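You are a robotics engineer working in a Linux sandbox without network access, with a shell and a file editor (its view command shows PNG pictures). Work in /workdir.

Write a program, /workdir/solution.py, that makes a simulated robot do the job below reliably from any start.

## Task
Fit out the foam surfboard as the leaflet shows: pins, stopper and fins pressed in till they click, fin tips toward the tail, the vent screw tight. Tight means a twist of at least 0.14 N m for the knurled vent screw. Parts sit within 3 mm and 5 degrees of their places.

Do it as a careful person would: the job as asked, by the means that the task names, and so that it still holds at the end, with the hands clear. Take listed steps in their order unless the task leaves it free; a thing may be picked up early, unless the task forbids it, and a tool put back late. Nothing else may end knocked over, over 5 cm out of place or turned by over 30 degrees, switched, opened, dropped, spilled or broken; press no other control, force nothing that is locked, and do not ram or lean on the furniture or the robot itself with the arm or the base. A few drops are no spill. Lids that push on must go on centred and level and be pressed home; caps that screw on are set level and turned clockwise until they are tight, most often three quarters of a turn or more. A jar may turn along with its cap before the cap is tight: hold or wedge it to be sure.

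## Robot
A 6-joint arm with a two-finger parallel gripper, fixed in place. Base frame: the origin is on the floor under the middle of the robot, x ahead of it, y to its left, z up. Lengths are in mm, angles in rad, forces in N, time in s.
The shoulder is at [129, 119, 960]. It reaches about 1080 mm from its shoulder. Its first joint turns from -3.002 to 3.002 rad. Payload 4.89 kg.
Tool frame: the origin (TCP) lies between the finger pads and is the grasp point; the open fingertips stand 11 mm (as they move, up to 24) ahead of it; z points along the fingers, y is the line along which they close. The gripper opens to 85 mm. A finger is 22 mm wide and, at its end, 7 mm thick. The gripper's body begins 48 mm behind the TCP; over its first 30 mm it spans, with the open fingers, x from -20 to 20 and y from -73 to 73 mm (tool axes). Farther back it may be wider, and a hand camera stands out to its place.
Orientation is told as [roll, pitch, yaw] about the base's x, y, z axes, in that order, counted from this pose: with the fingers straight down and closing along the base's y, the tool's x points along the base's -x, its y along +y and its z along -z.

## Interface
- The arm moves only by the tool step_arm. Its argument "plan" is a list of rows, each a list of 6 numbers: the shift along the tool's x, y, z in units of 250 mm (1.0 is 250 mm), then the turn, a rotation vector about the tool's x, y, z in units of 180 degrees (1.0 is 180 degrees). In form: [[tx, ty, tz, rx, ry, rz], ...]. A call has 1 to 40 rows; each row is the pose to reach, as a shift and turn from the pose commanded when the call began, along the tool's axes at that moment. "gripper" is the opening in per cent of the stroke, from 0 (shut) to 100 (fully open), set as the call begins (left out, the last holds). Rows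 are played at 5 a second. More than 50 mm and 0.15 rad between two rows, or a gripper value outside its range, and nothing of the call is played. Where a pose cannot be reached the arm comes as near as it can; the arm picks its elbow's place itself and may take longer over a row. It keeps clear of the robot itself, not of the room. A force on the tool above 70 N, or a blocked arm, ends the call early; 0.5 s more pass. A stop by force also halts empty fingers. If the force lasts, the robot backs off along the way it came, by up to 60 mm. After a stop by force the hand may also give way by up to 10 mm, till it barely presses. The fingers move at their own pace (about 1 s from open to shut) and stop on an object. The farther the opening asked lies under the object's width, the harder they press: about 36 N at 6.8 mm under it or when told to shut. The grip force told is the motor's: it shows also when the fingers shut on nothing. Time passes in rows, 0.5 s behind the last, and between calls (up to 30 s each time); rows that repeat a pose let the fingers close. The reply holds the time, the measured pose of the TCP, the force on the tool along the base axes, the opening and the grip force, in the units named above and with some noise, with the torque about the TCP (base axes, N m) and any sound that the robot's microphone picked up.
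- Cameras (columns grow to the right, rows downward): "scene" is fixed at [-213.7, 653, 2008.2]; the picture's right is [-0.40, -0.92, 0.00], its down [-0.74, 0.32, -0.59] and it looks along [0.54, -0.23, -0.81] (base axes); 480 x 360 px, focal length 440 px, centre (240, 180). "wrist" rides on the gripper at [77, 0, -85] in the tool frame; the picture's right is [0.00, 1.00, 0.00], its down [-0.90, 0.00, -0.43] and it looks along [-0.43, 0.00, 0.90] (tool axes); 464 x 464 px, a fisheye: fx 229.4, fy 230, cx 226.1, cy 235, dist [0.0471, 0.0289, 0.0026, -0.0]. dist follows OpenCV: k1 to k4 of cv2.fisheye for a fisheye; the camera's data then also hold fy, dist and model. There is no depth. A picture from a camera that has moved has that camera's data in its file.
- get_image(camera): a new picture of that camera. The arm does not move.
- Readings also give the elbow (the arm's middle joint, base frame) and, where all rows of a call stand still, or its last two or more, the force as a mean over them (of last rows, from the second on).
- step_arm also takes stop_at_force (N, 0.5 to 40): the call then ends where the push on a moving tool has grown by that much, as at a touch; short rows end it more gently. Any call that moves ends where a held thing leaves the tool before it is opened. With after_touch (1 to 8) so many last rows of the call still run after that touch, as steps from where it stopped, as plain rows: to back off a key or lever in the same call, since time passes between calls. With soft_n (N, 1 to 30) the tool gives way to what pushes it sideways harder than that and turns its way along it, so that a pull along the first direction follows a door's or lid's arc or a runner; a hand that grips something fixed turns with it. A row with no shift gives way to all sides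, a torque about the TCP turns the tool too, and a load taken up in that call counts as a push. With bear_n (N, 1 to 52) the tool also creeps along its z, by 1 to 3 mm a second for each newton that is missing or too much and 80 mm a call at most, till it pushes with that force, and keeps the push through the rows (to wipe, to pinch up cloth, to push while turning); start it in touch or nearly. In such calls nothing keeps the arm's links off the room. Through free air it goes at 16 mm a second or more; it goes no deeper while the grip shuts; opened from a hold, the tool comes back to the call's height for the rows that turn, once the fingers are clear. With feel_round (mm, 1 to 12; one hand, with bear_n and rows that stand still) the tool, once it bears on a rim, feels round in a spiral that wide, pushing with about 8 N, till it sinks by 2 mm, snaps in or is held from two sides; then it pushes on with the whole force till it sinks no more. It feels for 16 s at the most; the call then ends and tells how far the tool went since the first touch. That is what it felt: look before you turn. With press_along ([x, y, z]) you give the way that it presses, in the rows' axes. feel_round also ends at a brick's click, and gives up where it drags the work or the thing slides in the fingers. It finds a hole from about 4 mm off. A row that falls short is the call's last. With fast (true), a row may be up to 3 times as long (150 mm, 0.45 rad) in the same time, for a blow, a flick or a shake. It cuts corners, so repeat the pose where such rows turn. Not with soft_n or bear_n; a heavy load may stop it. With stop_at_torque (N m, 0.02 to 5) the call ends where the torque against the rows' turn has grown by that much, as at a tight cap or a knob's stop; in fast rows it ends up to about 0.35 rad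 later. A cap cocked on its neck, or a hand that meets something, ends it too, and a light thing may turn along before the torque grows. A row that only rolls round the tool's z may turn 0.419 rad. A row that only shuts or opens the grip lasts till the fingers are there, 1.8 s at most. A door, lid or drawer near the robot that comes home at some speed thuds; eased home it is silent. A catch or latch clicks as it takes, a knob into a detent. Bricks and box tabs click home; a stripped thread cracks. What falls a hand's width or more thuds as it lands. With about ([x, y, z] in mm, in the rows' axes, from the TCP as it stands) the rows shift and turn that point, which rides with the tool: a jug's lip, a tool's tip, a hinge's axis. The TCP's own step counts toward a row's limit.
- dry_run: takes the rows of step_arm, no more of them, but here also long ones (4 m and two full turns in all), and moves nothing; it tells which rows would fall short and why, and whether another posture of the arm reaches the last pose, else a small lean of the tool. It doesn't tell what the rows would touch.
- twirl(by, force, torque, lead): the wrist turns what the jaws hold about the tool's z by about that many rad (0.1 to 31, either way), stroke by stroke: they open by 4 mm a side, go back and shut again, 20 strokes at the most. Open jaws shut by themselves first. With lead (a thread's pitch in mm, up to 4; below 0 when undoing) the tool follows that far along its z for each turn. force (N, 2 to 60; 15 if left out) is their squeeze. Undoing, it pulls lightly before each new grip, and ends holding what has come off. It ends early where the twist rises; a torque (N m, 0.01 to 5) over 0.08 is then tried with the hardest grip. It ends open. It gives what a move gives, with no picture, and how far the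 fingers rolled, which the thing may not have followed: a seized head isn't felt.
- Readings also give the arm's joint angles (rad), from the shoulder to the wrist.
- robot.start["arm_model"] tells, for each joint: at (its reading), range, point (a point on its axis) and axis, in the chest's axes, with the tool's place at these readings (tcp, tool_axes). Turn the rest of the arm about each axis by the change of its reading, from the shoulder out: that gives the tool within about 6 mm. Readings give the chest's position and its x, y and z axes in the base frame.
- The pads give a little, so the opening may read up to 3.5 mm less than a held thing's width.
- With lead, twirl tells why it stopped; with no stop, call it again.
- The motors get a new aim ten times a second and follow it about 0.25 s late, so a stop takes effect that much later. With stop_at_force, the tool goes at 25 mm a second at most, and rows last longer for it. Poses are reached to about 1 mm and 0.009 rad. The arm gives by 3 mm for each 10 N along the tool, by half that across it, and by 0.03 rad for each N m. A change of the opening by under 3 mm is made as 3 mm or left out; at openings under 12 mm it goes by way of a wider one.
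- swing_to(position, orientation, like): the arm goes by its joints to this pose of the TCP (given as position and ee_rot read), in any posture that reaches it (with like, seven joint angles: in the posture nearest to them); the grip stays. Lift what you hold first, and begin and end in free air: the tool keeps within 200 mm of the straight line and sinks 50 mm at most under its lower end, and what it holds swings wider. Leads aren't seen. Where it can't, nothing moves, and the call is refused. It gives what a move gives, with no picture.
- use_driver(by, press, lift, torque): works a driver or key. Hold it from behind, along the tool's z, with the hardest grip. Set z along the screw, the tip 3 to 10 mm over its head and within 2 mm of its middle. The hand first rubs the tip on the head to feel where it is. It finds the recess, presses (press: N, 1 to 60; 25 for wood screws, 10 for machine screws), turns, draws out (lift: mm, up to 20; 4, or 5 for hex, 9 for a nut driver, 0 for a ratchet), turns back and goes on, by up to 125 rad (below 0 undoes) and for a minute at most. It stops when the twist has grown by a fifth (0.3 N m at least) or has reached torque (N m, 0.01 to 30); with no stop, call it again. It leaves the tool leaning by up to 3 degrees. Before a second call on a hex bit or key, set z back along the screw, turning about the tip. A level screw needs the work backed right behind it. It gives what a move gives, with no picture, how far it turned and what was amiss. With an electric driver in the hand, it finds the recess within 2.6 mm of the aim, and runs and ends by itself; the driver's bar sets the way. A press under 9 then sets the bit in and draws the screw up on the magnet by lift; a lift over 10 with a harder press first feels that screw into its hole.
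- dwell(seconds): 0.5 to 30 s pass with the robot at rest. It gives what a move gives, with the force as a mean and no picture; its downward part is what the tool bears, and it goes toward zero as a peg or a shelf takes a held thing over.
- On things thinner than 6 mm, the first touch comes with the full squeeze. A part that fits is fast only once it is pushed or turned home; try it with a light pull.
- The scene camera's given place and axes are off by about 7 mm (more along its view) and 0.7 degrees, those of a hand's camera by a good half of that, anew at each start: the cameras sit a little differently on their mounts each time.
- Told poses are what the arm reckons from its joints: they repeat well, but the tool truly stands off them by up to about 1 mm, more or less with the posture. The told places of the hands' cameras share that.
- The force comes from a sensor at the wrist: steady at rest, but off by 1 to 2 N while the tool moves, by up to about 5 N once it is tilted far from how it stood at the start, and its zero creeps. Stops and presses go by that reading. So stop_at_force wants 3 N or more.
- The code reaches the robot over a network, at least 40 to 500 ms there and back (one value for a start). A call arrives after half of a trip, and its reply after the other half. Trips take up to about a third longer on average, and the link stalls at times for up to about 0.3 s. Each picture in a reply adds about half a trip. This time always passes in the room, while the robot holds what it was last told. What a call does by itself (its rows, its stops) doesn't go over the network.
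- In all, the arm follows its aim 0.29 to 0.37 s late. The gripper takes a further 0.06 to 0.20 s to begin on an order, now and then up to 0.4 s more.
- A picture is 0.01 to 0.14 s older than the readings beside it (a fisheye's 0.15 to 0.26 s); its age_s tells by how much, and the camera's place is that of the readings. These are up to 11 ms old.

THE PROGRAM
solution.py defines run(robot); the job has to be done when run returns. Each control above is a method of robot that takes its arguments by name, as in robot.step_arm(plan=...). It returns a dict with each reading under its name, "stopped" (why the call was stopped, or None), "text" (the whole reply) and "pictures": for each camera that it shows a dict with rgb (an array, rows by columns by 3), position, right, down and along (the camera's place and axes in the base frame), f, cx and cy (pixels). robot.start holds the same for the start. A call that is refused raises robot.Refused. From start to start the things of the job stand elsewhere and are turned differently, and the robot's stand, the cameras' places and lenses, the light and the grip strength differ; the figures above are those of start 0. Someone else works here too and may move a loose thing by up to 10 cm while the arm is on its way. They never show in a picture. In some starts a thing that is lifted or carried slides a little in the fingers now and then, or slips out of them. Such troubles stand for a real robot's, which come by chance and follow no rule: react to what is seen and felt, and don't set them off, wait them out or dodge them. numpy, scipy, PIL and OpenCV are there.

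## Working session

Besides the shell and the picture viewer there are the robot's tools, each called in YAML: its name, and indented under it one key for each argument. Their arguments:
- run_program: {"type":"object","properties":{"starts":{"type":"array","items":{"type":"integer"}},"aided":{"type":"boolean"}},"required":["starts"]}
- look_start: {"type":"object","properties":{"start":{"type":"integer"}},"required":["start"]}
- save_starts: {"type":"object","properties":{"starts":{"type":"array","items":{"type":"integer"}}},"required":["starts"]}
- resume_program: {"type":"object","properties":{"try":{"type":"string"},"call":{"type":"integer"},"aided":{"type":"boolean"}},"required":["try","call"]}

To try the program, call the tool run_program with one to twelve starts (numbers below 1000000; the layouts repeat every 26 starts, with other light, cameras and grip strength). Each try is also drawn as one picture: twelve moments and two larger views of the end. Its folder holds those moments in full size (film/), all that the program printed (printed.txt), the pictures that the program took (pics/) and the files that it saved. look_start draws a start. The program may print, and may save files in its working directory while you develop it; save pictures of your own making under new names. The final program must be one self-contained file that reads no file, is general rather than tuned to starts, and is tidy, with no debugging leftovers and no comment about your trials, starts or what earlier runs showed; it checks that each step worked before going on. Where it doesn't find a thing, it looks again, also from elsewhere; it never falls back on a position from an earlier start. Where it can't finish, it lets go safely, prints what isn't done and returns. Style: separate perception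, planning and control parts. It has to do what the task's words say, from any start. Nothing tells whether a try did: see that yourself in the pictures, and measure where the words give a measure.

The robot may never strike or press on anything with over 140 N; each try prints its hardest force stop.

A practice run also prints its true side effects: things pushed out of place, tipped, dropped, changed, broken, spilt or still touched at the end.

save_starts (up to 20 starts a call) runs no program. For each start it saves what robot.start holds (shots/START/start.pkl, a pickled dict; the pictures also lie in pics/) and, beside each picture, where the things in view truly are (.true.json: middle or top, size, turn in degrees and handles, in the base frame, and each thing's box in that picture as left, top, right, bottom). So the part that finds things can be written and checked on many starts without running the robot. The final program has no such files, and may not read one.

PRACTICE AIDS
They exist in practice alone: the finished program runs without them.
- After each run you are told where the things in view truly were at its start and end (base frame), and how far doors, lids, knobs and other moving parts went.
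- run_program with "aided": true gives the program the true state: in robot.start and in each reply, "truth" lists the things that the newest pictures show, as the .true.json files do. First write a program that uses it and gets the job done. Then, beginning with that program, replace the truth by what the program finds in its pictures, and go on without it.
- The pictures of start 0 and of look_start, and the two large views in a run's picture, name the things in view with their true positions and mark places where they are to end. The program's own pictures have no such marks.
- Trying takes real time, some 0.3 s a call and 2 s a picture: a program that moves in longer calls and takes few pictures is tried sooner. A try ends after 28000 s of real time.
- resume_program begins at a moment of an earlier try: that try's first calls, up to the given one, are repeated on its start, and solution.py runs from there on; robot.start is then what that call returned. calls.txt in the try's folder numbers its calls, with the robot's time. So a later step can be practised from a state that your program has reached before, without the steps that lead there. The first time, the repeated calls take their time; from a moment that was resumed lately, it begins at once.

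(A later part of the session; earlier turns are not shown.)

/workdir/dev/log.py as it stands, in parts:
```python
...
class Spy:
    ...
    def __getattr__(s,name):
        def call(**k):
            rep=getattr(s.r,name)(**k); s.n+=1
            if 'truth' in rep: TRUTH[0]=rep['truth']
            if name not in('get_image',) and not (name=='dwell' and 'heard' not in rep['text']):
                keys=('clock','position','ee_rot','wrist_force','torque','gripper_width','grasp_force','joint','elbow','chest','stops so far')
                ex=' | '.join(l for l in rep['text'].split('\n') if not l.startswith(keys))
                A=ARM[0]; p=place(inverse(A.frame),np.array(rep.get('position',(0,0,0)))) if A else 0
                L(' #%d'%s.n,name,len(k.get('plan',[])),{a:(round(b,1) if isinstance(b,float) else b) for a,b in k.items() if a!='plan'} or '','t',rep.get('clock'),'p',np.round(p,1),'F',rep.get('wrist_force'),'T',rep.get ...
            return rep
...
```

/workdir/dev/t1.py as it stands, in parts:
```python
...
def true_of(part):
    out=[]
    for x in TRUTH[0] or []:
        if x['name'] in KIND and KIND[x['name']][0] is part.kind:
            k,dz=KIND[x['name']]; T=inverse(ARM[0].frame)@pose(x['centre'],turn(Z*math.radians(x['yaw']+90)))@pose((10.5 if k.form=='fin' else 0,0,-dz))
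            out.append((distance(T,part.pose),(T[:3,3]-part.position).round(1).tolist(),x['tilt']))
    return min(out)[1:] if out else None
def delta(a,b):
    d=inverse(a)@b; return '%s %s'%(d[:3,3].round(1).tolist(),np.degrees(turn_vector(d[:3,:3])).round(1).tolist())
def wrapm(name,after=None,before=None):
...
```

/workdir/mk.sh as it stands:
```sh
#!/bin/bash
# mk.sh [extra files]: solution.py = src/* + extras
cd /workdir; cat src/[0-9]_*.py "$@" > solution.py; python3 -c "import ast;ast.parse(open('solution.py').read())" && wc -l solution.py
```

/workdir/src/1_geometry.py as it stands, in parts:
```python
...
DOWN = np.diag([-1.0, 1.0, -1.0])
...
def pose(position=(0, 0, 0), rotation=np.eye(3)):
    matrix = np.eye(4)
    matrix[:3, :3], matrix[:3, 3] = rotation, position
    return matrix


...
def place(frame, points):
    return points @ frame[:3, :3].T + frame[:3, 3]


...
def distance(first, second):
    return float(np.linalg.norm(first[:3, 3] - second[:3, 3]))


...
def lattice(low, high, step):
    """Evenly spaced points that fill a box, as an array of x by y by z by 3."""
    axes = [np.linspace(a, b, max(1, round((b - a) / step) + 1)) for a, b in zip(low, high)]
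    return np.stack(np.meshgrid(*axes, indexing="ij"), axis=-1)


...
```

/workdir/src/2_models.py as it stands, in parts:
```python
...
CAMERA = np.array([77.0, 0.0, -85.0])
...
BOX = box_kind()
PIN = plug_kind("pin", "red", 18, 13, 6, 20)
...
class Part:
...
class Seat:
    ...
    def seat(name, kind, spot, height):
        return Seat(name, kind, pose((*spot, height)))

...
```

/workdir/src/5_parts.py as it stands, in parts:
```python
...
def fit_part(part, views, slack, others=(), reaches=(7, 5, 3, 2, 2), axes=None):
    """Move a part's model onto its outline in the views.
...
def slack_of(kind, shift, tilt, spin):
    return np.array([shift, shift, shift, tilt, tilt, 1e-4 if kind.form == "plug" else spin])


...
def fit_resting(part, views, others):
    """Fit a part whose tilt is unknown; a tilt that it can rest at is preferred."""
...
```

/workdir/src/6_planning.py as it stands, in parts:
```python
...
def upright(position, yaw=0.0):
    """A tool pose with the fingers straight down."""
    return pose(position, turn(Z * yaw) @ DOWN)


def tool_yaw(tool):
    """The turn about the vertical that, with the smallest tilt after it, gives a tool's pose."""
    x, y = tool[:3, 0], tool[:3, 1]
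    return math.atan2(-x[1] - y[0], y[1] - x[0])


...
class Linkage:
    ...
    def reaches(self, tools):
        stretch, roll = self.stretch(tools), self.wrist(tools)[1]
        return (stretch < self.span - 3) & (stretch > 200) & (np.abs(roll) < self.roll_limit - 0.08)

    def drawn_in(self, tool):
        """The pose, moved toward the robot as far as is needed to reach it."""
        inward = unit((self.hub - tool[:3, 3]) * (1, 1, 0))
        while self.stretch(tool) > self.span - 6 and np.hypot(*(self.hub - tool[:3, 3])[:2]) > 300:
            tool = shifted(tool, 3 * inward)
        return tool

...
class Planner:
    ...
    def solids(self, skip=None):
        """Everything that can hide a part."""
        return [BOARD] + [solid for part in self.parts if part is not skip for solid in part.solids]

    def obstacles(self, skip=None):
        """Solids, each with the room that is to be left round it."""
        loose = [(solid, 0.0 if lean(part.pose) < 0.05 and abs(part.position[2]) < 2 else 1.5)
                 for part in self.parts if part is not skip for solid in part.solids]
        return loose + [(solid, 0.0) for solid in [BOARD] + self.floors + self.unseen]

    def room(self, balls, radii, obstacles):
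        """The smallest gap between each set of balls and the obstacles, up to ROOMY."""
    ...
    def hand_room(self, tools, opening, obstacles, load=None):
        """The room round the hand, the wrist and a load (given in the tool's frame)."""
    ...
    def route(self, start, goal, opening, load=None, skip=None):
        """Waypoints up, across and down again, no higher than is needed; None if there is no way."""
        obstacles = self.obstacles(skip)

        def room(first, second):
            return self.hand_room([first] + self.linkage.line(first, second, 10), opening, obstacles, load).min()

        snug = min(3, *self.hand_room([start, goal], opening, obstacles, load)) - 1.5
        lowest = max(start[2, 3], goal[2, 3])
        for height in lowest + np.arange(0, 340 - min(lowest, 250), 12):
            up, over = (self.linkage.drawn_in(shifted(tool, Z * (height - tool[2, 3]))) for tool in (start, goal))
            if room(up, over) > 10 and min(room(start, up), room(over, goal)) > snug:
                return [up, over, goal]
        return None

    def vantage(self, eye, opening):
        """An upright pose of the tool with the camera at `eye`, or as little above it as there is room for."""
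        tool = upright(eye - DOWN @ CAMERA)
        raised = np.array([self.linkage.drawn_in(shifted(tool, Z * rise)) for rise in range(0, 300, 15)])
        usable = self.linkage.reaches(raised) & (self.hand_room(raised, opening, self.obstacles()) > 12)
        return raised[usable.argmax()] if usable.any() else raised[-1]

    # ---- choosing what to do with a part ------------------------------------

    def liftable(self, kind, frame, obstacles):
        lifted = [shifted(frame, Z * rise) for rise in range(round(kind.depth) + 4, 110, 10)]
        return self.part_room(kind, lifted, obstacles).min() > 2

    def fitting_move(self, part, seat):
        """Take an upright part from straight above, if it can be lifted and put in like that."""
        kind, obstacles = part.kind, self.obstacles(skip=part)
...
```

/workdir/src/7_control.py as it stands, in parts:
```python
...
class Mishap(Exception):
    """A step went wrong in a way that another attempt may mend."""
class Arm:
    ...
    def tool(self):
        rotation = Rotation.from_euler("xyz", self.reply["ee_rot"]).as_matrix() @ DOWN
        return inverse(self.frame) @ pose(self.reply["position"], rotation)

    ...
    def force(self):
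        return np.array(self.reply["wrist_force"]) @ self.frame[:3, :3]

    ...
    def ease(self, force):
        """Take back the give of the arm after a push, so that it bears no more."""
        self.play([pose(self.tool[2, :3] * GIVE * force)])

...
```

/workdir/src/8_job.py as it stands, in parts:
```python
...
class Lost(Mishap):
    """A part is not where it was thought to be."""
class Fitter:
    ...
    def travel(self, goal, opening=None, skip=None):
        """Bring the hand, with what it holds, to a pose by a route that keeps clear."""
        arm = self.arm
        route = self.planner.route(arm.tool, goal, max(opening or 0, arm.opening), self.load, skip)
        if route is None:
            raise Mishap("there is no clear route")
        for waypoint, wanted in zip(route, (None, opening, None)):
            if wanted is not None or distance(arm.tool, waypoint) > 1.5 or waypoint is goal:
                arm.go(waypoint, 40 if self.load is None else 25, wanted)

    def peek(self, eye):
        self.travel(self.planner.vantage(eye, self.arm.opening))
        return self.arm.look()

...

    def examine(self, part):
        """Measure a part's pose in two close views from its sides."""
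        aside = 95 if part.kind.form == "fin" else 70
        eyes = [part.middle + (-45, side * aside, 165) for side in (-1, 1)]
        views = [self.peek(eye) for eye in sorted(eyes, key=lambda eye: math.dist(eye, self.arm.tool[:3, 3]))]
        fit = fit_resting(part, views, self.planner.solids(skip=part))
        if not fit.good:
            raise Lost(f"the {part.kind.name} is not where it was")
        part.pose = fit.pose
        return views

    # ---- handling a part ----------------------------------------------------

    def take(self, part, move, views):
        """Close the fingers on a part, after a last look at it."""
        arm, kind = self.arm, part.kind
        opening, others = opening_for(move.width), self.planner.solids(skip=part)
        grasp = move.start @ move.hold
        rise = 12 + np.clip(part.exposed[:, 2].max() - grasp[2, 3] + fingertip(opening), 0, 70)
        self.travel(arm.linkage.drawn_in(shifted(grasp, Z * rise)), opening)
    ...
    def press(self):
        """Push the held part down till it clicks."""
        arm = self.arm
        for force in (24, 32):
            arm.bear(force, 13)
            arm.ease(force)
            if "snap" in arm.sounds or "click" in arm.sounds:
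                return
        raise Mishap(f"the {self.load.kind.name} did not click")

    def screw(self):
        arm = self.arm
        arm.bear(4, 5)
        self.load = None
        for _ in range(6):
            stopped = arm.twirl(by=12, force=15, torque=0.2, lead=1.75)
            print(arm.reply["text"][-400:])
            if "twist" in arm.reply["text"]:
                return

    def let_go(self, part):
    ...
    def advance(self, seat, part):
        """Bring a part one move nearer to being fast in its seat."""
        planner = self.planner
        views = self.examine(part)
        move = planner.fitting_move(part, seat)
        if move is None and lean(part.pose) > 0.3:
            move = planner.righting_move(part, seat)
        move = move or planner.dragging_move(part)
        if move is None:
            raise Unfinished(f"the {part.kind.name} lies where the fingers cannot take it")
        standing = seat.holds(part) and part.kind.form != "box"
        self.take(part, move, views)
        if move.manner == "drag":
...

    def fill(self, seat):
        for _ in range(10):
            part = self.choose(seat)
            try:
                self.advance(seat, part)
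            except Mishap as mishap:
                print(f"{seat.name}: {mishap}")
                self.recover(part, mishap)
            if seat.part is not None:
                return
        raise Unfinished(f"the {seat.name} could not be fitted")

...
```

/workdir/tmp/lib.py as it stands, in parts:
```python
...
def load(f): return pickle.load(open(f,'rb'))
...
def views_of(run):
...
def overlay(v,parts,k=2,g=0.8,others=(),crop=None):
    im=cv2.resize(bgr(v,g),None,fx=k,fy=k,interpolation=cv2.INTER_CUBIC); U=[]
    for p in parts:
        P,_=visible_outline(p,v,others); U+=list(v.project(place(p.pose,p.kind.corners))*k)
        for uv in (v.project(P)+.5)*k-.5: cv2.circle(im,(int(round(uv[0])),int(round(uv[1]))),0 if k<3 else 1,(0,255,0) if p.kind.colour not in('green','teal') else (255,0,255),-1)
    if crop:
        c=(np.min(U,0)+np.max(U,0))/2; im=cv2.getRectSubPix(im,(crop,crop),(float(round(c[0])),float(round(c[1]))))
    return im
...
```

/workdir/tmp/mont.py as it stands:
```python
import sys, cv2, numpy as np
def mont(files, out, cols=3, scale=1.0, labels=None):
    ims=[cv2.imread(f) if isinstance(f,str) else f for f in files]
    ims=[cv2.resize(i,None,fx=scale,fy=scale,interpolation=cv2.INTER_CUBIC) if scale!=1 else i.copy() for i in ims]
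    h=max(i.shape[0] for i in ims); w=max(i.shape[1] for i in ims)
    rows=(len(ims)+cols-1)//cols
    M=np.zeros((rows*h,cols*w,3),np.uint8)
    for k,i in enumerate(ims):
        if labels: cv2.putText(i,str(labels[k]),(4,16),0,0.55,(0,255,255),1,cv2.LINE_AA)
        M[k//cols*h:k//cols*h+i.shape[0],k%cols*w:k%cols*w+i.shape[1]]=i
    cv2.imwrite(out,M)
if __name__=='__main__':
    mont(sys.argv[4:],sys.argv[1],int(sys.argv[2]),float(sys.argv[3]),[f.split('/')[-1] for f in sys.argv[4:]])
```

```bash
cd /workdir; sed -n 321,358p runs/015_start0/log.txt | cut -c1-250 | sed 's/the commanded pose now.*//' ; cat > tmp/s1.py <<'EOF'
from lib import *
V=views_of('015_start0')
ids=[int(a) for a in sys.argv[1:]]
ims=[]
for i in ids:
    v=V[i]; p=Part(PIN,pose((184,122,8)))
    ims.append(overlay(v,[p],k=6,crop=400)); ims.append(overlay(v,[],k=1)[32:432,32:432])
cv2.imwrite('/workdir/tmp/o.png',np.hstack(ims))
EOF
n=$(sed -n 345,356p runs/015_start0/log.txt | grep ^look | cut -d' ' -f2); cd tmp; python3 s1.py $n
```

```text
= examine pin [50.3, -324.9, -62.4] h0.0 lean0.0 true-est ([1.3, 0.5, 0.2], 0)
> take fit tilt [0.0, -0.0, 0.0]
 #310 step_arm 2 {'gripper': 36.5} t 383.2 p [  50.  -325.2   23.2] F [0.7, -0.4, 0.1] T [0.1, 0.09, -0.02] w 30.4 
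 #311 step_arm 1  t 384.2 p [  50.2 -324.4  -13.1] F [0.3, -0.3, 0.8] T [0.07, 0.03, 0.01] w 30.4 
look 57 take < g < advance < fill
 #314 step_arm 1  t 386.5 p [  50.2 -325.1  -15.2] F [0.1, -0.3, 0.6] T [0.06, 0.01, 0.0] w 30.4 
 #315 step_arm 5 {'stop_at_force': 6} t 388.3 p [  50.6 -325.5  -32.7] F [0.8, -0.1, 0.3] T [0.04, 0.09, 0.02] w 30.4 
 #316 step_arm 2 {'stop_at_force': 6} t 389.6 p [  50.  -324.6  -36.6] F [0.3, -0.4, 0.6] T [0.07, 0.02, 0.0] w 30.4 
 #317 step_arm 1 {'gripper': 0.0} t 391.4 p [  50.  -324.6  -36.5] F [0.2, -0.4, 0.4] T [0.06, 0.01, 0.01] w 17.6 mean force: [0.15, -0.28, 0.61]
= take pin [50.3, -325.0, -62.6] h0.0 lean0.0 true-est ([0.6, 1.3, 0.4], 0)
 #318 step_arm 7 {'stop_at_force': 15} t 393.6 p [  49.9 -324.5  -10.6] F [0.6, -0.4, -0.3] T [0.09, 0.07, -0.03] w 17.6 
 #319 step_arm 4  t 395.2 p [  50.4 -323.8   67.5] F [0.3, 0.0, -0.6] T [0.04, 0.05, -0.02] w 17.6 
 #320 step_arm 19  t 399.8 p [184.3 121.9  66.9] F [0.4, 0.2, 0.2] T [0.01, 0.03, -0.02] w 17.6 
 #321 step_arm 1  t 400.8 p [183.8 121.4  67.3] F [0.6, -0.4, 0.3] T [0.09, 0.07, -0.02] w 17.6 
> check_hold 
look 58 check_hold < g < carry < advance
= check_hold firm q0.87 [-0.1, -0.3, -0.2] [0.0, 0.0, -0.0] | loose q0.88 [-0.2, -0.2, -0.2] [0.0, 1.1, -0.0] | true-prior ([0.3, -0.4, -0.2], 1)
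> enter 
 #324 step_arm 1  t 403.1 p [182.9 122.6  60.8] F [0.6, -0.1, 0.1] T [0.03, 0.07, 0.0] w 17.6 
 #325 step_arm 1  t 404.1 p [184.2 122.2  58.3] F [0.4, -0.3, 0.6] T [0.05, 0.04, 0.0] w 17.6 
 #326 step_arm 1  t 405.1 p [184.3 122.4  57.2] F [0.2, -0.1, 0.6] T [0.03, 0.03, 0.01] w 17.6 
 #327 step_arm 3 {'stop_at_force': 4} t 406.6 p [183.5 122.6  47. ] F [-0.9, 0.3, 4.1] T [0.0, -0.02, 0.0] w 17.6 
= enter height 12.8
 #328 step_arm 13 {'bear_n': 24, 'press_along': [0.004999979166692708, 0.001999973666735683, 0.9999855000517084]} t 410.0 p [183.5 122.6  33.3] F [-3.9, -3.2, 24.5] T [-0.05, 0.14, 0.0] w 17.6 mean force: [-2.45, -2.05, 17.7] | heard: snap
 #329 step_arm 1  t 411.0 p [183.5 122.6  33.3] F [-1.3, -1.1, 12.3] T [0.0, 0.07, 0.01] w 17.6 
 #330 step_arm 1 {'gripper': 36.0} t 413.4 p [183.5 122.6  33.3] F [0.5, 0.0, 0.5] T [0.03, 0.05, 0.0] w 30.4 mean force: [0.42, 0.1, 0.64]
 #331 step_arm 2  t 414.6 p [183.7 122.4  54.1] F [0.4, -0.2, 0.3] T [0.05, 0.07, -0.03] w 30.4 
> examine 
 #332 step_arm 5  t 416.4 p [183.5 121.5 229.4] F [0.6, 0.0, 0.7] T [0.02, 0.08, -0.03] w 30.4 
 #333 step_arm 2  t 417.7 p [189.7 188.9 229.6] F [0.4, 0.0, 0.6] T [0.04, 0.04, -0.01] w 30.4 
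 #334 step_arm 1  t 418.7 p [189.6 188.8 229.6] F [0.5, -0.1, 0.6] T [0.04, 0.05, -0.01] w 30.4 
look 59 peek < examine < g < advance
 #337 step_arm 4  t 421.6 p [194.5  52.4 230.1] F [0.4, -0.2, 0.0] T [0.05, 0.06, -0.01] w 30.4 
 #338 step_arm 4  t 423.2 p [216.5  52.4  94.4] F [0.3, 0.2, 0.3] T [-0.01, 0.04, 0.01] w 30.4 
look 60 peek < examine < g < advance
= examine pin [183.6, 121.5, 11.5] h-0.0 lean0.0 true-est ([0.6, 1.0, -3.8], 0)
 #341 step_arm 1 {'gripper': 51.1} t 426.0 p [216.4  52.5  94.6] F [0.8, -0.2, -0.2] T [0.05, 0.09, 0.0] w 43.2 mean force: [0.51, 0.12, 0.1]
 #342 step_arm 1  t 427.1 p [216.3  52.6 109.4] F [0.8, 0.1, 0.0] T [0.0, 0.1, -0.03] w 43.2 
```

View /workdir/tmp/o.png

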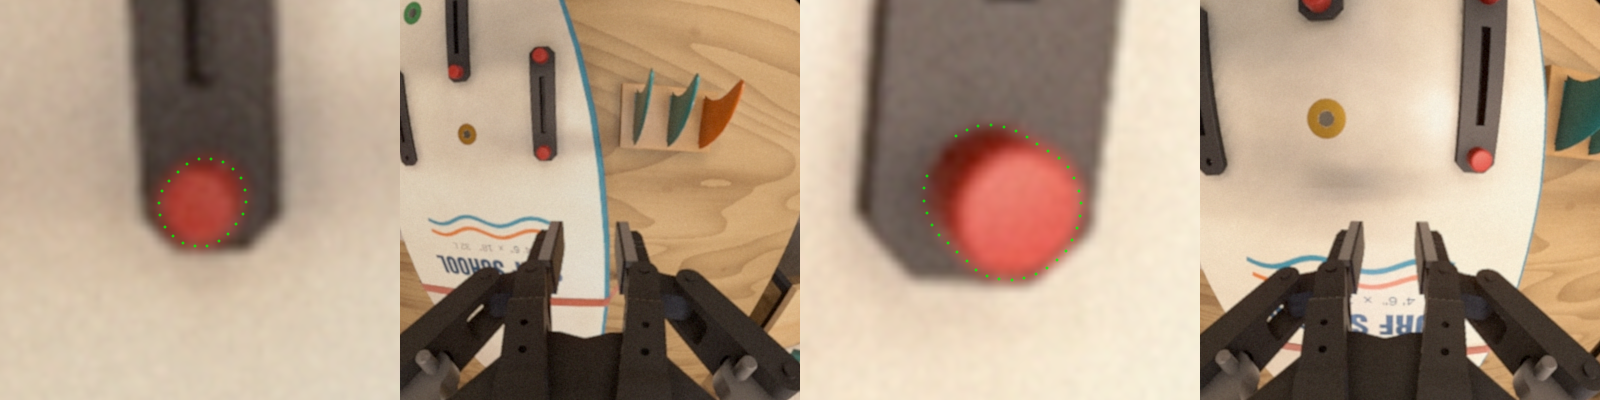

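```bash
cd /workdir; python3 - <<'EOF'
p='src/6_planning.py'; s=open(p).read()
old=s[s.index('    def vantage(self'):s.index('    # ---- choosing what to do')]
new='''    def vantage(self, eye, opening):
        """An upright pose of the tool with the camera at `eye`, or as near to it as there is room for."""
        shifts = sorted(lattice((-60, 0, 0), (0, 0, 285), 15).reshape(-1, 3), key=np.linalg.norm)
        tools = np.array([self.linkage.drawn_in(upright(eye + shift - DOWN @ CAMERA)) for shift in shifts])
        usable = self.linkage.reaches(tools) & (self.hand_room(tools, opening, self.obstacles()) > 12)
        return tools[usable.argmax() if usable.any() else -1]

'''
s=s.replace(old,new)
s=s.replace('''            if room(up, over) > 10 and min(''','''            if room(up, over) > 10 and min(''')
open(p,'w').write(s)

p='src/8_job.py'; s=open(p).read()
old=s[s.index('    def examine(self'):s.index('    # ---- handling a part')]
new='''    def close_views(self, part):
        """Two views of a part, one from each side."""
        aside = 95 if part.kind.form == "fin" else 70
        eyes = [part.middle + (-45, side * aside, 165) for side in (-1, 1)]
        return [self.peek(eye) for eye in sorted(eyes, key=lambda eye: math.dist(eye, self.arm.tool[:3, 3]))]

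    def examine(self, part):
        """Measure a part's pose afresh. Gives the views that show it."""
        views = self.close_views(part)
        fit = fit_resting(part, views, self.planner.solids(skip=part))
        if not fit.good:
            raise Lost(f"the {part.kind.name} is not where it was")
        part.pose = fit.pose
        return views

    def sits_right(self, part):
        """Whether the pictures show a part in the pose that it was put in."""
        slack = np.array([0.3, 0.3, 3, 1, 1, 1]) * slack_of(part.kind, 1, 0.01, 0.01)
        fit = fit_part(part, self.close_views(part), slack, self.planner.solids(skip=part))
        self.last_fit = fit
        rise = np.abs(place(fit.pose, part.kind.corners) - place(part.pose, part.kind.corners)).max()
        return fit.quality > 0.45 and rise < (2.8 if part.kind is BOX else 4)

'''
s=s.replace(old,new)
old=s[s.index('        self.examine(part)\n        if distance'):s.index('    def fill(self')]
new='''        if not self.sits_right(part):
            raise Mishap(f"the {part.kind.name} does not sit right")
        seat.part = part

'''
s=s.replace(old,new)
s=s.replace('''                return
        raise Mishap(f"the {self.load.kind.name} did not click")
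''','''                return
        if not self.is_fast():
            raise Mishap(f"the {self.load.kind.name} did not click")

    def is_fast(self):
        """Whether the held part withstands a light pull."""
        arm = self.arm
        arm.ease(16)
        pulled = arm.force[2]
        arm.ease(-8)
        return pulled < -5
''')
s=s.replace('''            print(arm.reply["text"][-400:])
            if "twist" in arm.reply["text"]:
                return
''','''            if stopped or "tight" in arm.reply["text"]:
                return
''')
s=s.replace('''            if wanted is not None or distance(arm.tool, waypoint) > 1.5 or waypoint is goal:
''','''            if wanted is not None or np.abs(arm.tool - waypoint).max() > 1.5 or abs(tool_yaw(arm.tool) - tool_yaw(waypoint)) > 0.02:
''')
open(p,'w').write(s)
EOF
cat >> dev/t1.py <<'EOF'
wrapm('sits_right',after=lambda s,p:'q%.2f %s true %s'%(s.last_fit.quality,delta(p.pose,s.last_fit.pose),true_of(p)))
EOF
sed -i "s/if a!='plan'}/if a not in('plan','press_along')}/; s/ex\[:260\]/ex.replace(\"the commanded pose now lies on the row's line, as far along as the tool got\",'')[:400]/" dev/log.py
./mk.sh dev/log.py dev/t1.py
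```

```text
1632 solution.py
```

run_program:
  starts: [0]
  aided: true

```text
start 0: the program ran to its end; ended at 961 s after 613 calls; force stops 0; side effects: none; picture: runs/016_start0/film.png
truly, at the start (base frame, mm): fin box middle [391.0, 549.0, 752.0], turned -36.0 degrees; fin box middle [336.0, 595.0, 752.0], turned -50.0 degrees; fin box middle [276.0, 650.0, 752.0], turned -42.0 degrees; push pin middle [732.0, 174.0, 765.0], turned -45.0 degrees; push pin middle [775.0, 132.0, 765.0], turned -45.0 degrees; push pin middle [768.0, 210.0, 765.0], turned -45.0 degrees; push pin middle [810.0, 167.0, 765.0], turned -45.0 degrees; push pin middle [803.0, 245.0, 765.0], turned -45.0 degrees; push pin middle [846.0, 203.0, 765.0], turned -45.0 degrees; knurled vent screw middle [842.0, 284.0, 769.0], turned -45.0 degrees; leash stopper middle [884.0, 241.0, 768.0], turned -45.0 degrees; centre fin middle [403.0, 757.0, 810.0], turned -45.0 degrees; side fin middle [446.0, 715.0, 805.0], turned -45.0 degrees; side fin middle [488.0, 673.0, 805.0], turned -45.0 degrees
truly, at the end (base frame, mm): fin box middle [581.0, 397.0, 826.0], turned -45.0 degrees; fin box middle [579.0, 568.0, 826.0], turned -45.0 degrees; fin box middle [751.0, 395.0, 826.0], turned -45.0 degrees; push pin middle [535.0, 352.0, 835.0], turned -45.0 degrees; push pin middle [797.0, 441.0, 835.0], turned -44.0 degrees; push pin middle [534.0, 523.0, 835.0], turned -46.0 degrees; push pin middle [706.0, 350.0, 835.0], turned -44.0 degrees; push pin middle [626.0, 442.0, 835.0], turned -45.0 degrees; push pin middle [624.0, 613.0, 835.0], turned -45.0 degrees; knurled vent screw middle [690.0, 507.0, 831.0], turned -35.0 degrees; leash stopper middle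 [609.0, 312.0, 830.0], turned -45.0 degrees; centre fin middle [573.0, 390.0, 886.0], turned -45.0 degrees; side fin middle [572.0, 561.0, 881.0], turned -45.0 degrees; side fin middle [744.0, 389.0, 881.0], turned -45.0 degrees
right fin box: the part slipped out of the fingers
The board is fitted out.
```

```bash
cd /workdir; f=runs/016_start0/log.txt; grep -n "^= \(sits\|check\|search\)\|^!!\|> fill" $f | cut -c1-200; grep -n -B8 -A8 "left the" $f | cut -c1-220; grep twirl $f
```

```text
43:> fill centre fin box
66:= check_hold firm q0.78 [0.4, -0.4, -0.8] [0.0, -0.0, -0.1] | loose q0.77 [0.4, -0.3, -1.2] [0.0, -0.1, -0.1] | true-prior ([1.7, -0.2, -0.1], 1)
84:= sits_right q1.00 [0.3, -0.2, -1.0] [0.0, -0.1, 0.0] true ([1.3, 0.1, -0.8], 0)
85:> fill left fin box
108:= check_hold firm q0.84 [0.1, -0.5, -0.5] [0.0, 0.0, 0.1] | loose q0.82 [0.0, -0.5, -0.9] [-0.0, 0.2, 0.1] | true-prior ([0.7, 0.1, -0.4], 0)
124:= sits_right q1.00 [0.2, 0.4, -1.2] [0.1, 0.0, -0.0] true ([0.8, 0.5, -0.8], 0)
125:> fill right fin box
158:= search fin box [118.0, -87.5, 14.7] h-179.6 lean0.0 true-est ([0.7, 1.4, 0.6], 0)
180:= check_hold firm q0.75 [-0.3, -0.4, -0.3] [0.0, 0.1, -0.0] | loose q0.73 [-0.3, -0.4, -0.5] [-0.0, 0.2, -0.1] | true-prior ([0.9, 0.1, 0.3], 0)
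196:= sits_right q1.00 [0.1, 0.1, -1.3] [-0.1, 0.1, -0.0] true ([0.8, 1.2, -0.8], 0)
197:> fill centre rear pin
219:= check_hold firm q0.94 [0.1, -0.1, -0.0] [0.0, -0.0, 0.0] | loose q0.97 [0.4, -0.2, -0.3] [-0.0, -1.1, -0.0] | true-prior ([1.0, 0.1, -0.1], 0)
236:= sits_right q0.79 [0.0, -0.1, 0.1] [0.0, 0.0, 0.0] true ([0.9, 0.8, -0.3], 0)
237:> fill centre front pin
260:= check_hold firm q0.91 [0.2, -0.2, 0.0] [-0.0, -0.1, -0.0] | loose q0.95 [0.6, -0.1, -0.3] [-0.0, -1.9, 0.0] | true-prior ([0.9, 0.8, 0.5], 0)
277:= sits_right q0.89 [0.3, 0.1, 1.4] [0.0, 0.2, -0.0] true ([0.9, 0.1, -0.3], 0)
278:> fill left rear pin
301:= check_hold firm q0.87 [0.0, -0.2, -0.2] [-0.0, -0.0, -0.0] | loose q0.87 [0.2, -0.3, -0.5] [-0.0, -0.6, -0.0] | true-prior ([0.4, 0.2, -0.2], 0)
318:= sits_right q0.84 [-0.0, 0.0, 0.4] [0.1, 0.0, -0.0] true ([1.1, 0.4, -0.3], 0)
319:> fill left front pin
341:= check_hold firm q0.88 [-0.1, -0.3, -0.4] [-0.0, 0.0, -0.0] | loose q0.87 [0.1, -0.3, -0.7] [-0.0, -0.2, -0.0] | true-prior ([0.4, 0.2, 0.2], 1)
358:= sits_right q0.87 [0.1, 0.2, 0.3] [-0.1, 0.1, -0.0] true ([0.4, 0.5, -0.3], 0)
359:> fill right rear pin
381:= check_hold firm q0.75 [0.2, -0.3, 0.2] [-0.0, -0.0, -0.0] | loose q0.83 [0.5, -0.3, 0.2] [-0.0, -1.6, -0.0] | true-prior ([0.8, 0.8, -0.0], 0)
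398:= sits_right q0.85 [0.2, 0.1, 0.7] [0.0, 0.1, -0.0] true ([0.5, 0.5, -0.3], 0)
399:> fill right front pin
422:= check_hold firm q0.87 [0.2, -0.1, 0.4] [0.0, -0.0, -0.0] | loose q0.86 [-0.1, -0.1, 0.9] [0.0, 0.7, -0.0] | true-prior ([0.6, 0.2, 1.3], 0)
440:= sits_right q0.88 [0.2, 0.1, 1.1] [-0.0, 0.1, -0.0] true ([1.2, 0.5, -0.3], 0)
441:> fill vent screw
465:= check_hold firm q0.71 [0.1, -0.5, -0.3] [-0.0, 0.0, 0.0] | loose q0.73 [0.4, -0.4, -0.7] [-0.0, -1.2, 0.0] | true-prior ([0.2, 0.2, 1.0], 0)
485:= sits_right q0.81 [-0.0, 0.2, -0.6] [-0.1, -0.0, -0.0] true ([1.1, 0.8, -0.8], 0)
486:> fill leash stopper
509:= check_hold firm q0.71 [-0.0, -0.3, -0.3] [-0.0, 0.0, -0.0] | loose q0.72 [0.3, -0.3, -0.7] [-0.0, -1.0, -0.0] | true-prior ([0.7, 0.1, -0.2], 0)
526:= sits_right q0.81 [0.2, 0.1, -0.7] [0.0, 0.1, -0.0] true ([1.0, 0.2, -0.8], 0)
527:> fill right fin
550:= check_hold firm q0.45 [-0.1, 0.1, 0.5] [0.5, 0.4, 0.2] | loose q0.49 [-1.2, 0.1, 5.1] [0.4, 1.3, 0.1] | true-prior ([-0.4, -0.1, 0.2], 1)
568:= sits_right q0.88 [0.4, -0.2, -0.5] [0.1, 0.9, -0.5] true ([1.4, 1.2, -0.3], 0)
569:> fill left fin
591:= check_hold firm q0.55 [0.0, -0.2, 0.8] [0.4, 0.3, 0.1] | loose q0.57 [-0.9, -0.2, 4.9] [0.2, 1.0, 0.0] | true-prior ([0.4, 0.7, -0.1], 0)
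608:= sits_right q0.87 [0.3, -0.1, -0.3] [0.0, 0.8, -0.1] true ([1.4, 0.5, -0.3], 0)
609:> fill centre fin
632:= check_hold firm q0.49 [-0.0, -0.1, -0.1] [0.1, -0.2, 0.0] | loose q0.46 [2.0, -0.2, 6.5] [-0.1, -2.7, -0.2] | true-prior ([-0.4, 0.5, -7.2], 2)
661:= sits_right q0.91 [0.2, -0.1, 0.1] [0.0, 0.9, -0.1] true ([1.2, 0.8, -0.3], 0)
136-look 33 take < g < advance < fill
137- #145 step_arm 1  t 183.7 p [-36.6 394.2 -34.1] F [0.6, -0.6, 1.1] T [0.11, 0.08, 0.0] w 47.6 
138- #146 step_arm 5 {'stop_at_force': 6} t 185.5 p [-36.2 394.2 -51.4] F [0.8, 0.2, 0.8] T [0.0, 0.1, 0.0] w 47.6 
139- #147 step_arm 2 {'stop_at_force': 6} t 186.7 p [-36.2 394.2 -55.3] F [0.6, -0.4, 0.5] T [0.08, 0.07, 0.0] w 47.6 
140- #148 step_arm 1 {'gripper': 0.0} t 188.3 p [-36.3 394.2 -55.1] F [1.0, -0.3, 0.7] T [0.06, 0.11, 0.01] w 34.1 mean force: [0.71, -0.18, 0.67]
141-= take fin box [-36.4, 394.2, -74.8] h2.6 lean0.0 true-est ([0.8, 0.4, 0.0], 0)
142- #149 step_arm 6 {'stop_at_force': 15} t 190.3 p [-36.3 394.  -33.6] F [0.5, 0.5, 0.1] T [-0.03, 0.06, -0.02] w 34.1 
143- #150 step_arm 5  t 192.2 p [-36.7 394.   73.5] F [0.7, -0.5, 0.1] T [0.09, 0.1, -0.02] w 34.1 
144: #151 step_arm 22  t 197.4 p [ 121.3 -121.4   72.2] F [0.4, -0.1, 0.2] T [0.03, 0.05, -0.02] w 0.0 stopped in row 22: the held thing left the tool; the commanded pose is now the measured one
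145- #152 step_arm 1 {'gripper': 15.3} t 198.8 p [ 121.2 -121.4   72.1] F [0.1, -0.3, 0.2] T [0.05, 0.01, -0.02] w 12.7 mean force: [0.23, -0.07, 0.23]
146- #153 step_arm 2  t 200.0 p [ 121.2 -121.2  100.8] F [-0.2, -0.1, 0.4] T [0.04, -0.05, -0.03] w 12.7 
147-> search [ 121. -121.]
148- #154 step_arm 3  t 201.7 p [ 121.1 -121.4  215.2] F [0.5, -0.7, 0.8] T [0.12, 0.06, -0.02] w 12.7 
149- #155 step_arm 2  t 202.9 p [ 158.  -188.1  214.8] F [-0.3, -0.4, 0.3] T [0.07, -0.06, -0.01] w 12.7 
150-look 34 peek < scan < search < g
151- #158 step_arm 4  t 207.0 p [192.3 -41.4 214.8] F [0.8, 0.2, 0.5] T [-0.01, 0.1, -0.01] w 12.7 
152- #159 step_arm 1  t 209.0 p [198.5 -40.1 200.1] F [0.0, -0.6, 0.4] T [0.11, -0.02, -0.02] w 12.7 
 #443 twirl 0 {'by': 12, 'force': 15, 'torque': 0.2, 'lead': 1.8} t 610.2 p [156.3   1.   31.5] F [0.2, -0.5, 1.0] T [0.07, 0.03, -0.02] w 41.2 mean force: [0.46, -0.33, 0.73] | fingers rolled: 12.008 | strokes: 5
 #444 twirl 0 {'by': 12, 'force': 15, 'torque': 0.2, 'lead': 1.8} t 662.3 p [155.6  -0.   28.7] F [0.2, -0.1, 0.8] T [0.03, 0.01, -0.01] w 41.2 mean force: [0.22, -0.14, 0.78] | fingers rolled: 12.008 | strokes: 5
 #445 twirl 0 {'by': 12, 'force': 15, 'torque': 0.2, 'lead': 1.8} t 715.1 p [156.3   0.3  25.2] F [0.0, -0.5, 0.9] T [0.09, -0.01, -0.02] w 41.2 mean force: [0.3, -0.48, 0.66] | fingers rolled: 12.008 | strokes: 5
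 #446 twirl 0 {'by': 12, 'force': 15, 'torque': 0.2, 'lead': 1.8} t 741.0 p [156.1   0.4  25.7] F [0.1, -0.7, 0.8] T [0.13, 0.01, -0.01] w 40.8 mean force: [0.45, -0.88, 0.74] | fingers rolled: 1.676 | strokes: 4 | stopped: the twist at the wrist rose to the torque asked for
```

View /workdir/runs/016_start0/film.png

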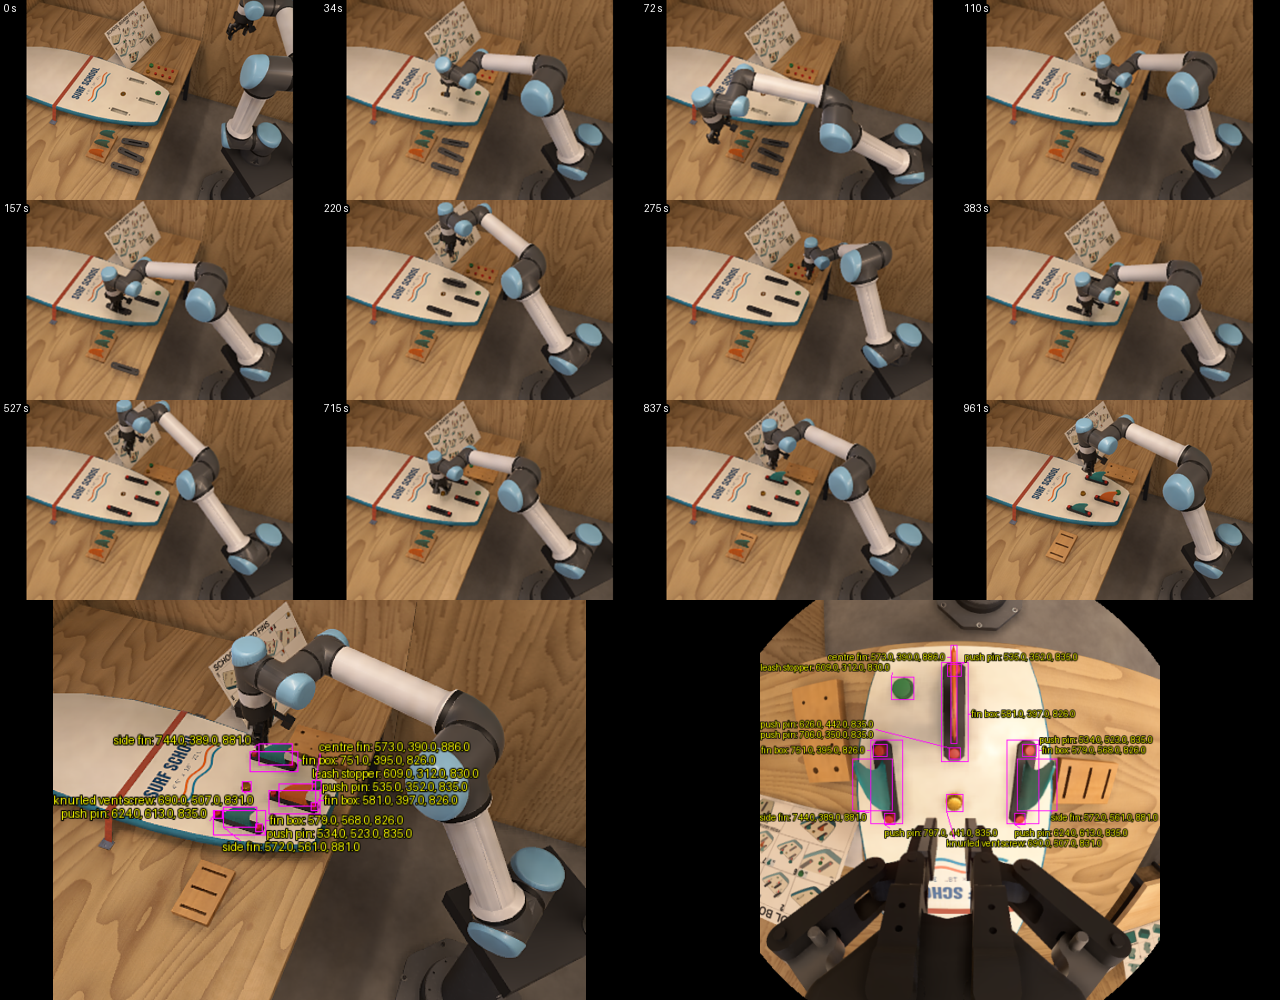

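```bash
cd /workdir; f=runs/016_start0/log.txt; sed -n 624,656p $f | cut -c1-200
```

```text
 #578 step_arm 1 {'gripper': 0.0} t 911.7 p [141.4 379.9 -11. ] F [0.5, 0.1, 1.8] T [0.06, 0.06, 0.0] w 6.4 mean force: [0.85, 0.05, 1.77]
= take centre fin [141.1, 379.8, -67.7] h-0.2 lean0.1 true-est ([-0.0, 0.1, -0.5], 0)
 #579 step_arm 6 {'stop_at_force': 15} t 913.7 p [141.  379.8   9.8] F [0.7, 0.2, 0.0] T [0.0, 0.09, -0.01] w 6.4 
 #580 step_arm 8  t 916.3 p [141.6 380.1 201.9] F [0.0, -0.1, 0.8] T [0.04, -0.03, -0.02] w 6.4 
 #581 step_arm 17  t 920.5 p [ 1.00e-01 -1.00e+00  2.01e+02] F [0.3, -0.2, 0.0] T [0.05, 0.05, -0.02] w 6.4 
 #582 step_arm 5  t 922.3 p [ 0.3  0.2 93.5] F [0.0, -0.9, 0.4] T [0.15, -0.01, 0.01] w 6.4 
> check_hold 
look 107 check_hold < g < carry < advance
= check_hold firm q0.49 [-0.0, -0.1, -0.1] [0.1, -0.2, 0.0] | loose q0.46 [2.0, -0.2, 6.5] [-0.1, -2.7, -0.2] | true-prior ([-0.4, 0.5, -7.2], 2)
> enter 
 #585 step_arm 1  t 924.7 p [ 0.2  0.4 85.5] F [0.9, 0.0, 0.7] T [0.02, 0.12, 0.0] w 6.4 
 #586 step_arm 1  t 925.7 p [ 0.2  0.5 84.2] F [0.3, -0.9, 0.8] T [0.16, 0.04, 0.01] w 6.4 
 #587 step_arm 1  t 926.7 p [ 0.1  0.3 82.3] F [-0.1, 0.2, 1.1] T [-0.04, 0.04, 0.01] w 6.4 
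 #588 step_arm 3 {'stop_at_force': 4} t 927.9 p [-0.2 -0.1 81.9] F [-0.2, 0.1, 0.4] T [0.03, -0.05, -0.01] w 6.4 stopped in row 3: the force on the tool changed by as much as was asked; 
 #589 step_arm 6 {'bear_n': 8} t 929.9 p [-0.4  0.1 73.4] F [-0.3, 0.3, 0.7] T [0.05, 0.06, 0.0] w 6.0 mean force: [-0.46, 0.15, 0.95]
 #590 step_arm 1  t 930.9 p [-0.1  0.  75. ] F [-0.1, -1.2, 0.4] T [0.19, -0.03, -0.01] w 6.0 
 #591 step_arm 1  t 931.9 p [ 1.6  0.5 85.7] F [0.1, -0.5, 0.2] T [0.11, -0.01, -0.01] w 6.0 
 #592 step_arm 1  t 932.9 p [ 1.7  0.4 84.5] F [0.5, -0.6, 0.4] T [0.07, -0.02, 0.01] w 6.4 
 #593 step_arm 1  t 933.9 p [ 1.1  0.2 83.8] F [-1.5, 0.4, 5.4] T [0.06, 0.01, 0.04] w 6.4 
 #594 step_arm 4 {'stop_at_force': 4} t 935.0 p [ 1.3 -0.  83.3] F [0.7, -0.5, 1.4] T [0.18, 0.1, -0.02] w 6.0 stopped in row 3: the force on the tool changed by as much as was asked; 
 #595 step_arm 6 {'bear_n': 8} t 937.1 p [ 1.2  0.  83.1] F [-0.5, -0.8, 5.4] T [0.23, 0.0, -0.03] w 6.0 mean force: [-0.46, -1.38, 5.91]
 #596 step_arm 1  t 938.1 p [ 1.4  0.1 83.2] F [0.9, -0.3, 2.2] T [0.21, 0.07, -0.02] w 6.0 
 #597 step_arm 1  t 939.1 p [-0.6  0.3 85.1] F [0.1, 0.3, 0.4] T [-0.01, 0.0, -0.02] w 6.4 
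 #598 step_arm 1  t 940.1 p [-0.8  0.3 84. ] F [0.9, -0.3, 0.5] T [0.02, 0.05, -0.01] w 6.4 
 #599 step_arm 1  t 941.1 p [-1.7  0.1 82.6] F [-0.2, 0.6, 0.7] T [-0.05, -0.01, 0.01] w 6.4 
 #600 step_arm 4 {'stop_at_force': 4} t 942.7 p [ 0.1  0.6 72.2] F [1.0, 0.2, 4.3] T [0.0, 0.08, 0.01] w 6.4 
= enter height 7.6
 #601 step_arm 13 {'bear_n': 24} t 946.1 p [ 1.3  0.5 70.4] F [0.3, 1.2, 23.1] T [0.08, -0.06, 0.0] w 6.4 mean force: [0.41, 1.22, 20.96] | heard: snap
 #602 step_arm 1  t 947.1 p [ 1.3  0.5 70.4] F [3.3, 2.6, 8.3] T [0.15, -0.15, 0.01] w 6.4 
 #603 step_arm 1 {'gripper': 22.8} t 949.1 p [ 1.3  0.5 70.5] F [0.3, 0.4, 1.4] T [-0.02, 0.03, 0.0] w 18.9 mean force: [0.38, -0.07, 1.38]
 #604 step_arm 6  t 951.1 p [-1.000e-01  5.000e-01  1.532e+02] F [0.3, -0.3, 0.8] T [0.07, 0.02, -0.03] w 18.9 
> sits_right 
 #605 step_arm 3  t 952.7 p [ 32.4  95.4 152.8] F [-0.2, -0.5, 0.7] T [0.12, -0.06, -0.02] w 18.9 
```

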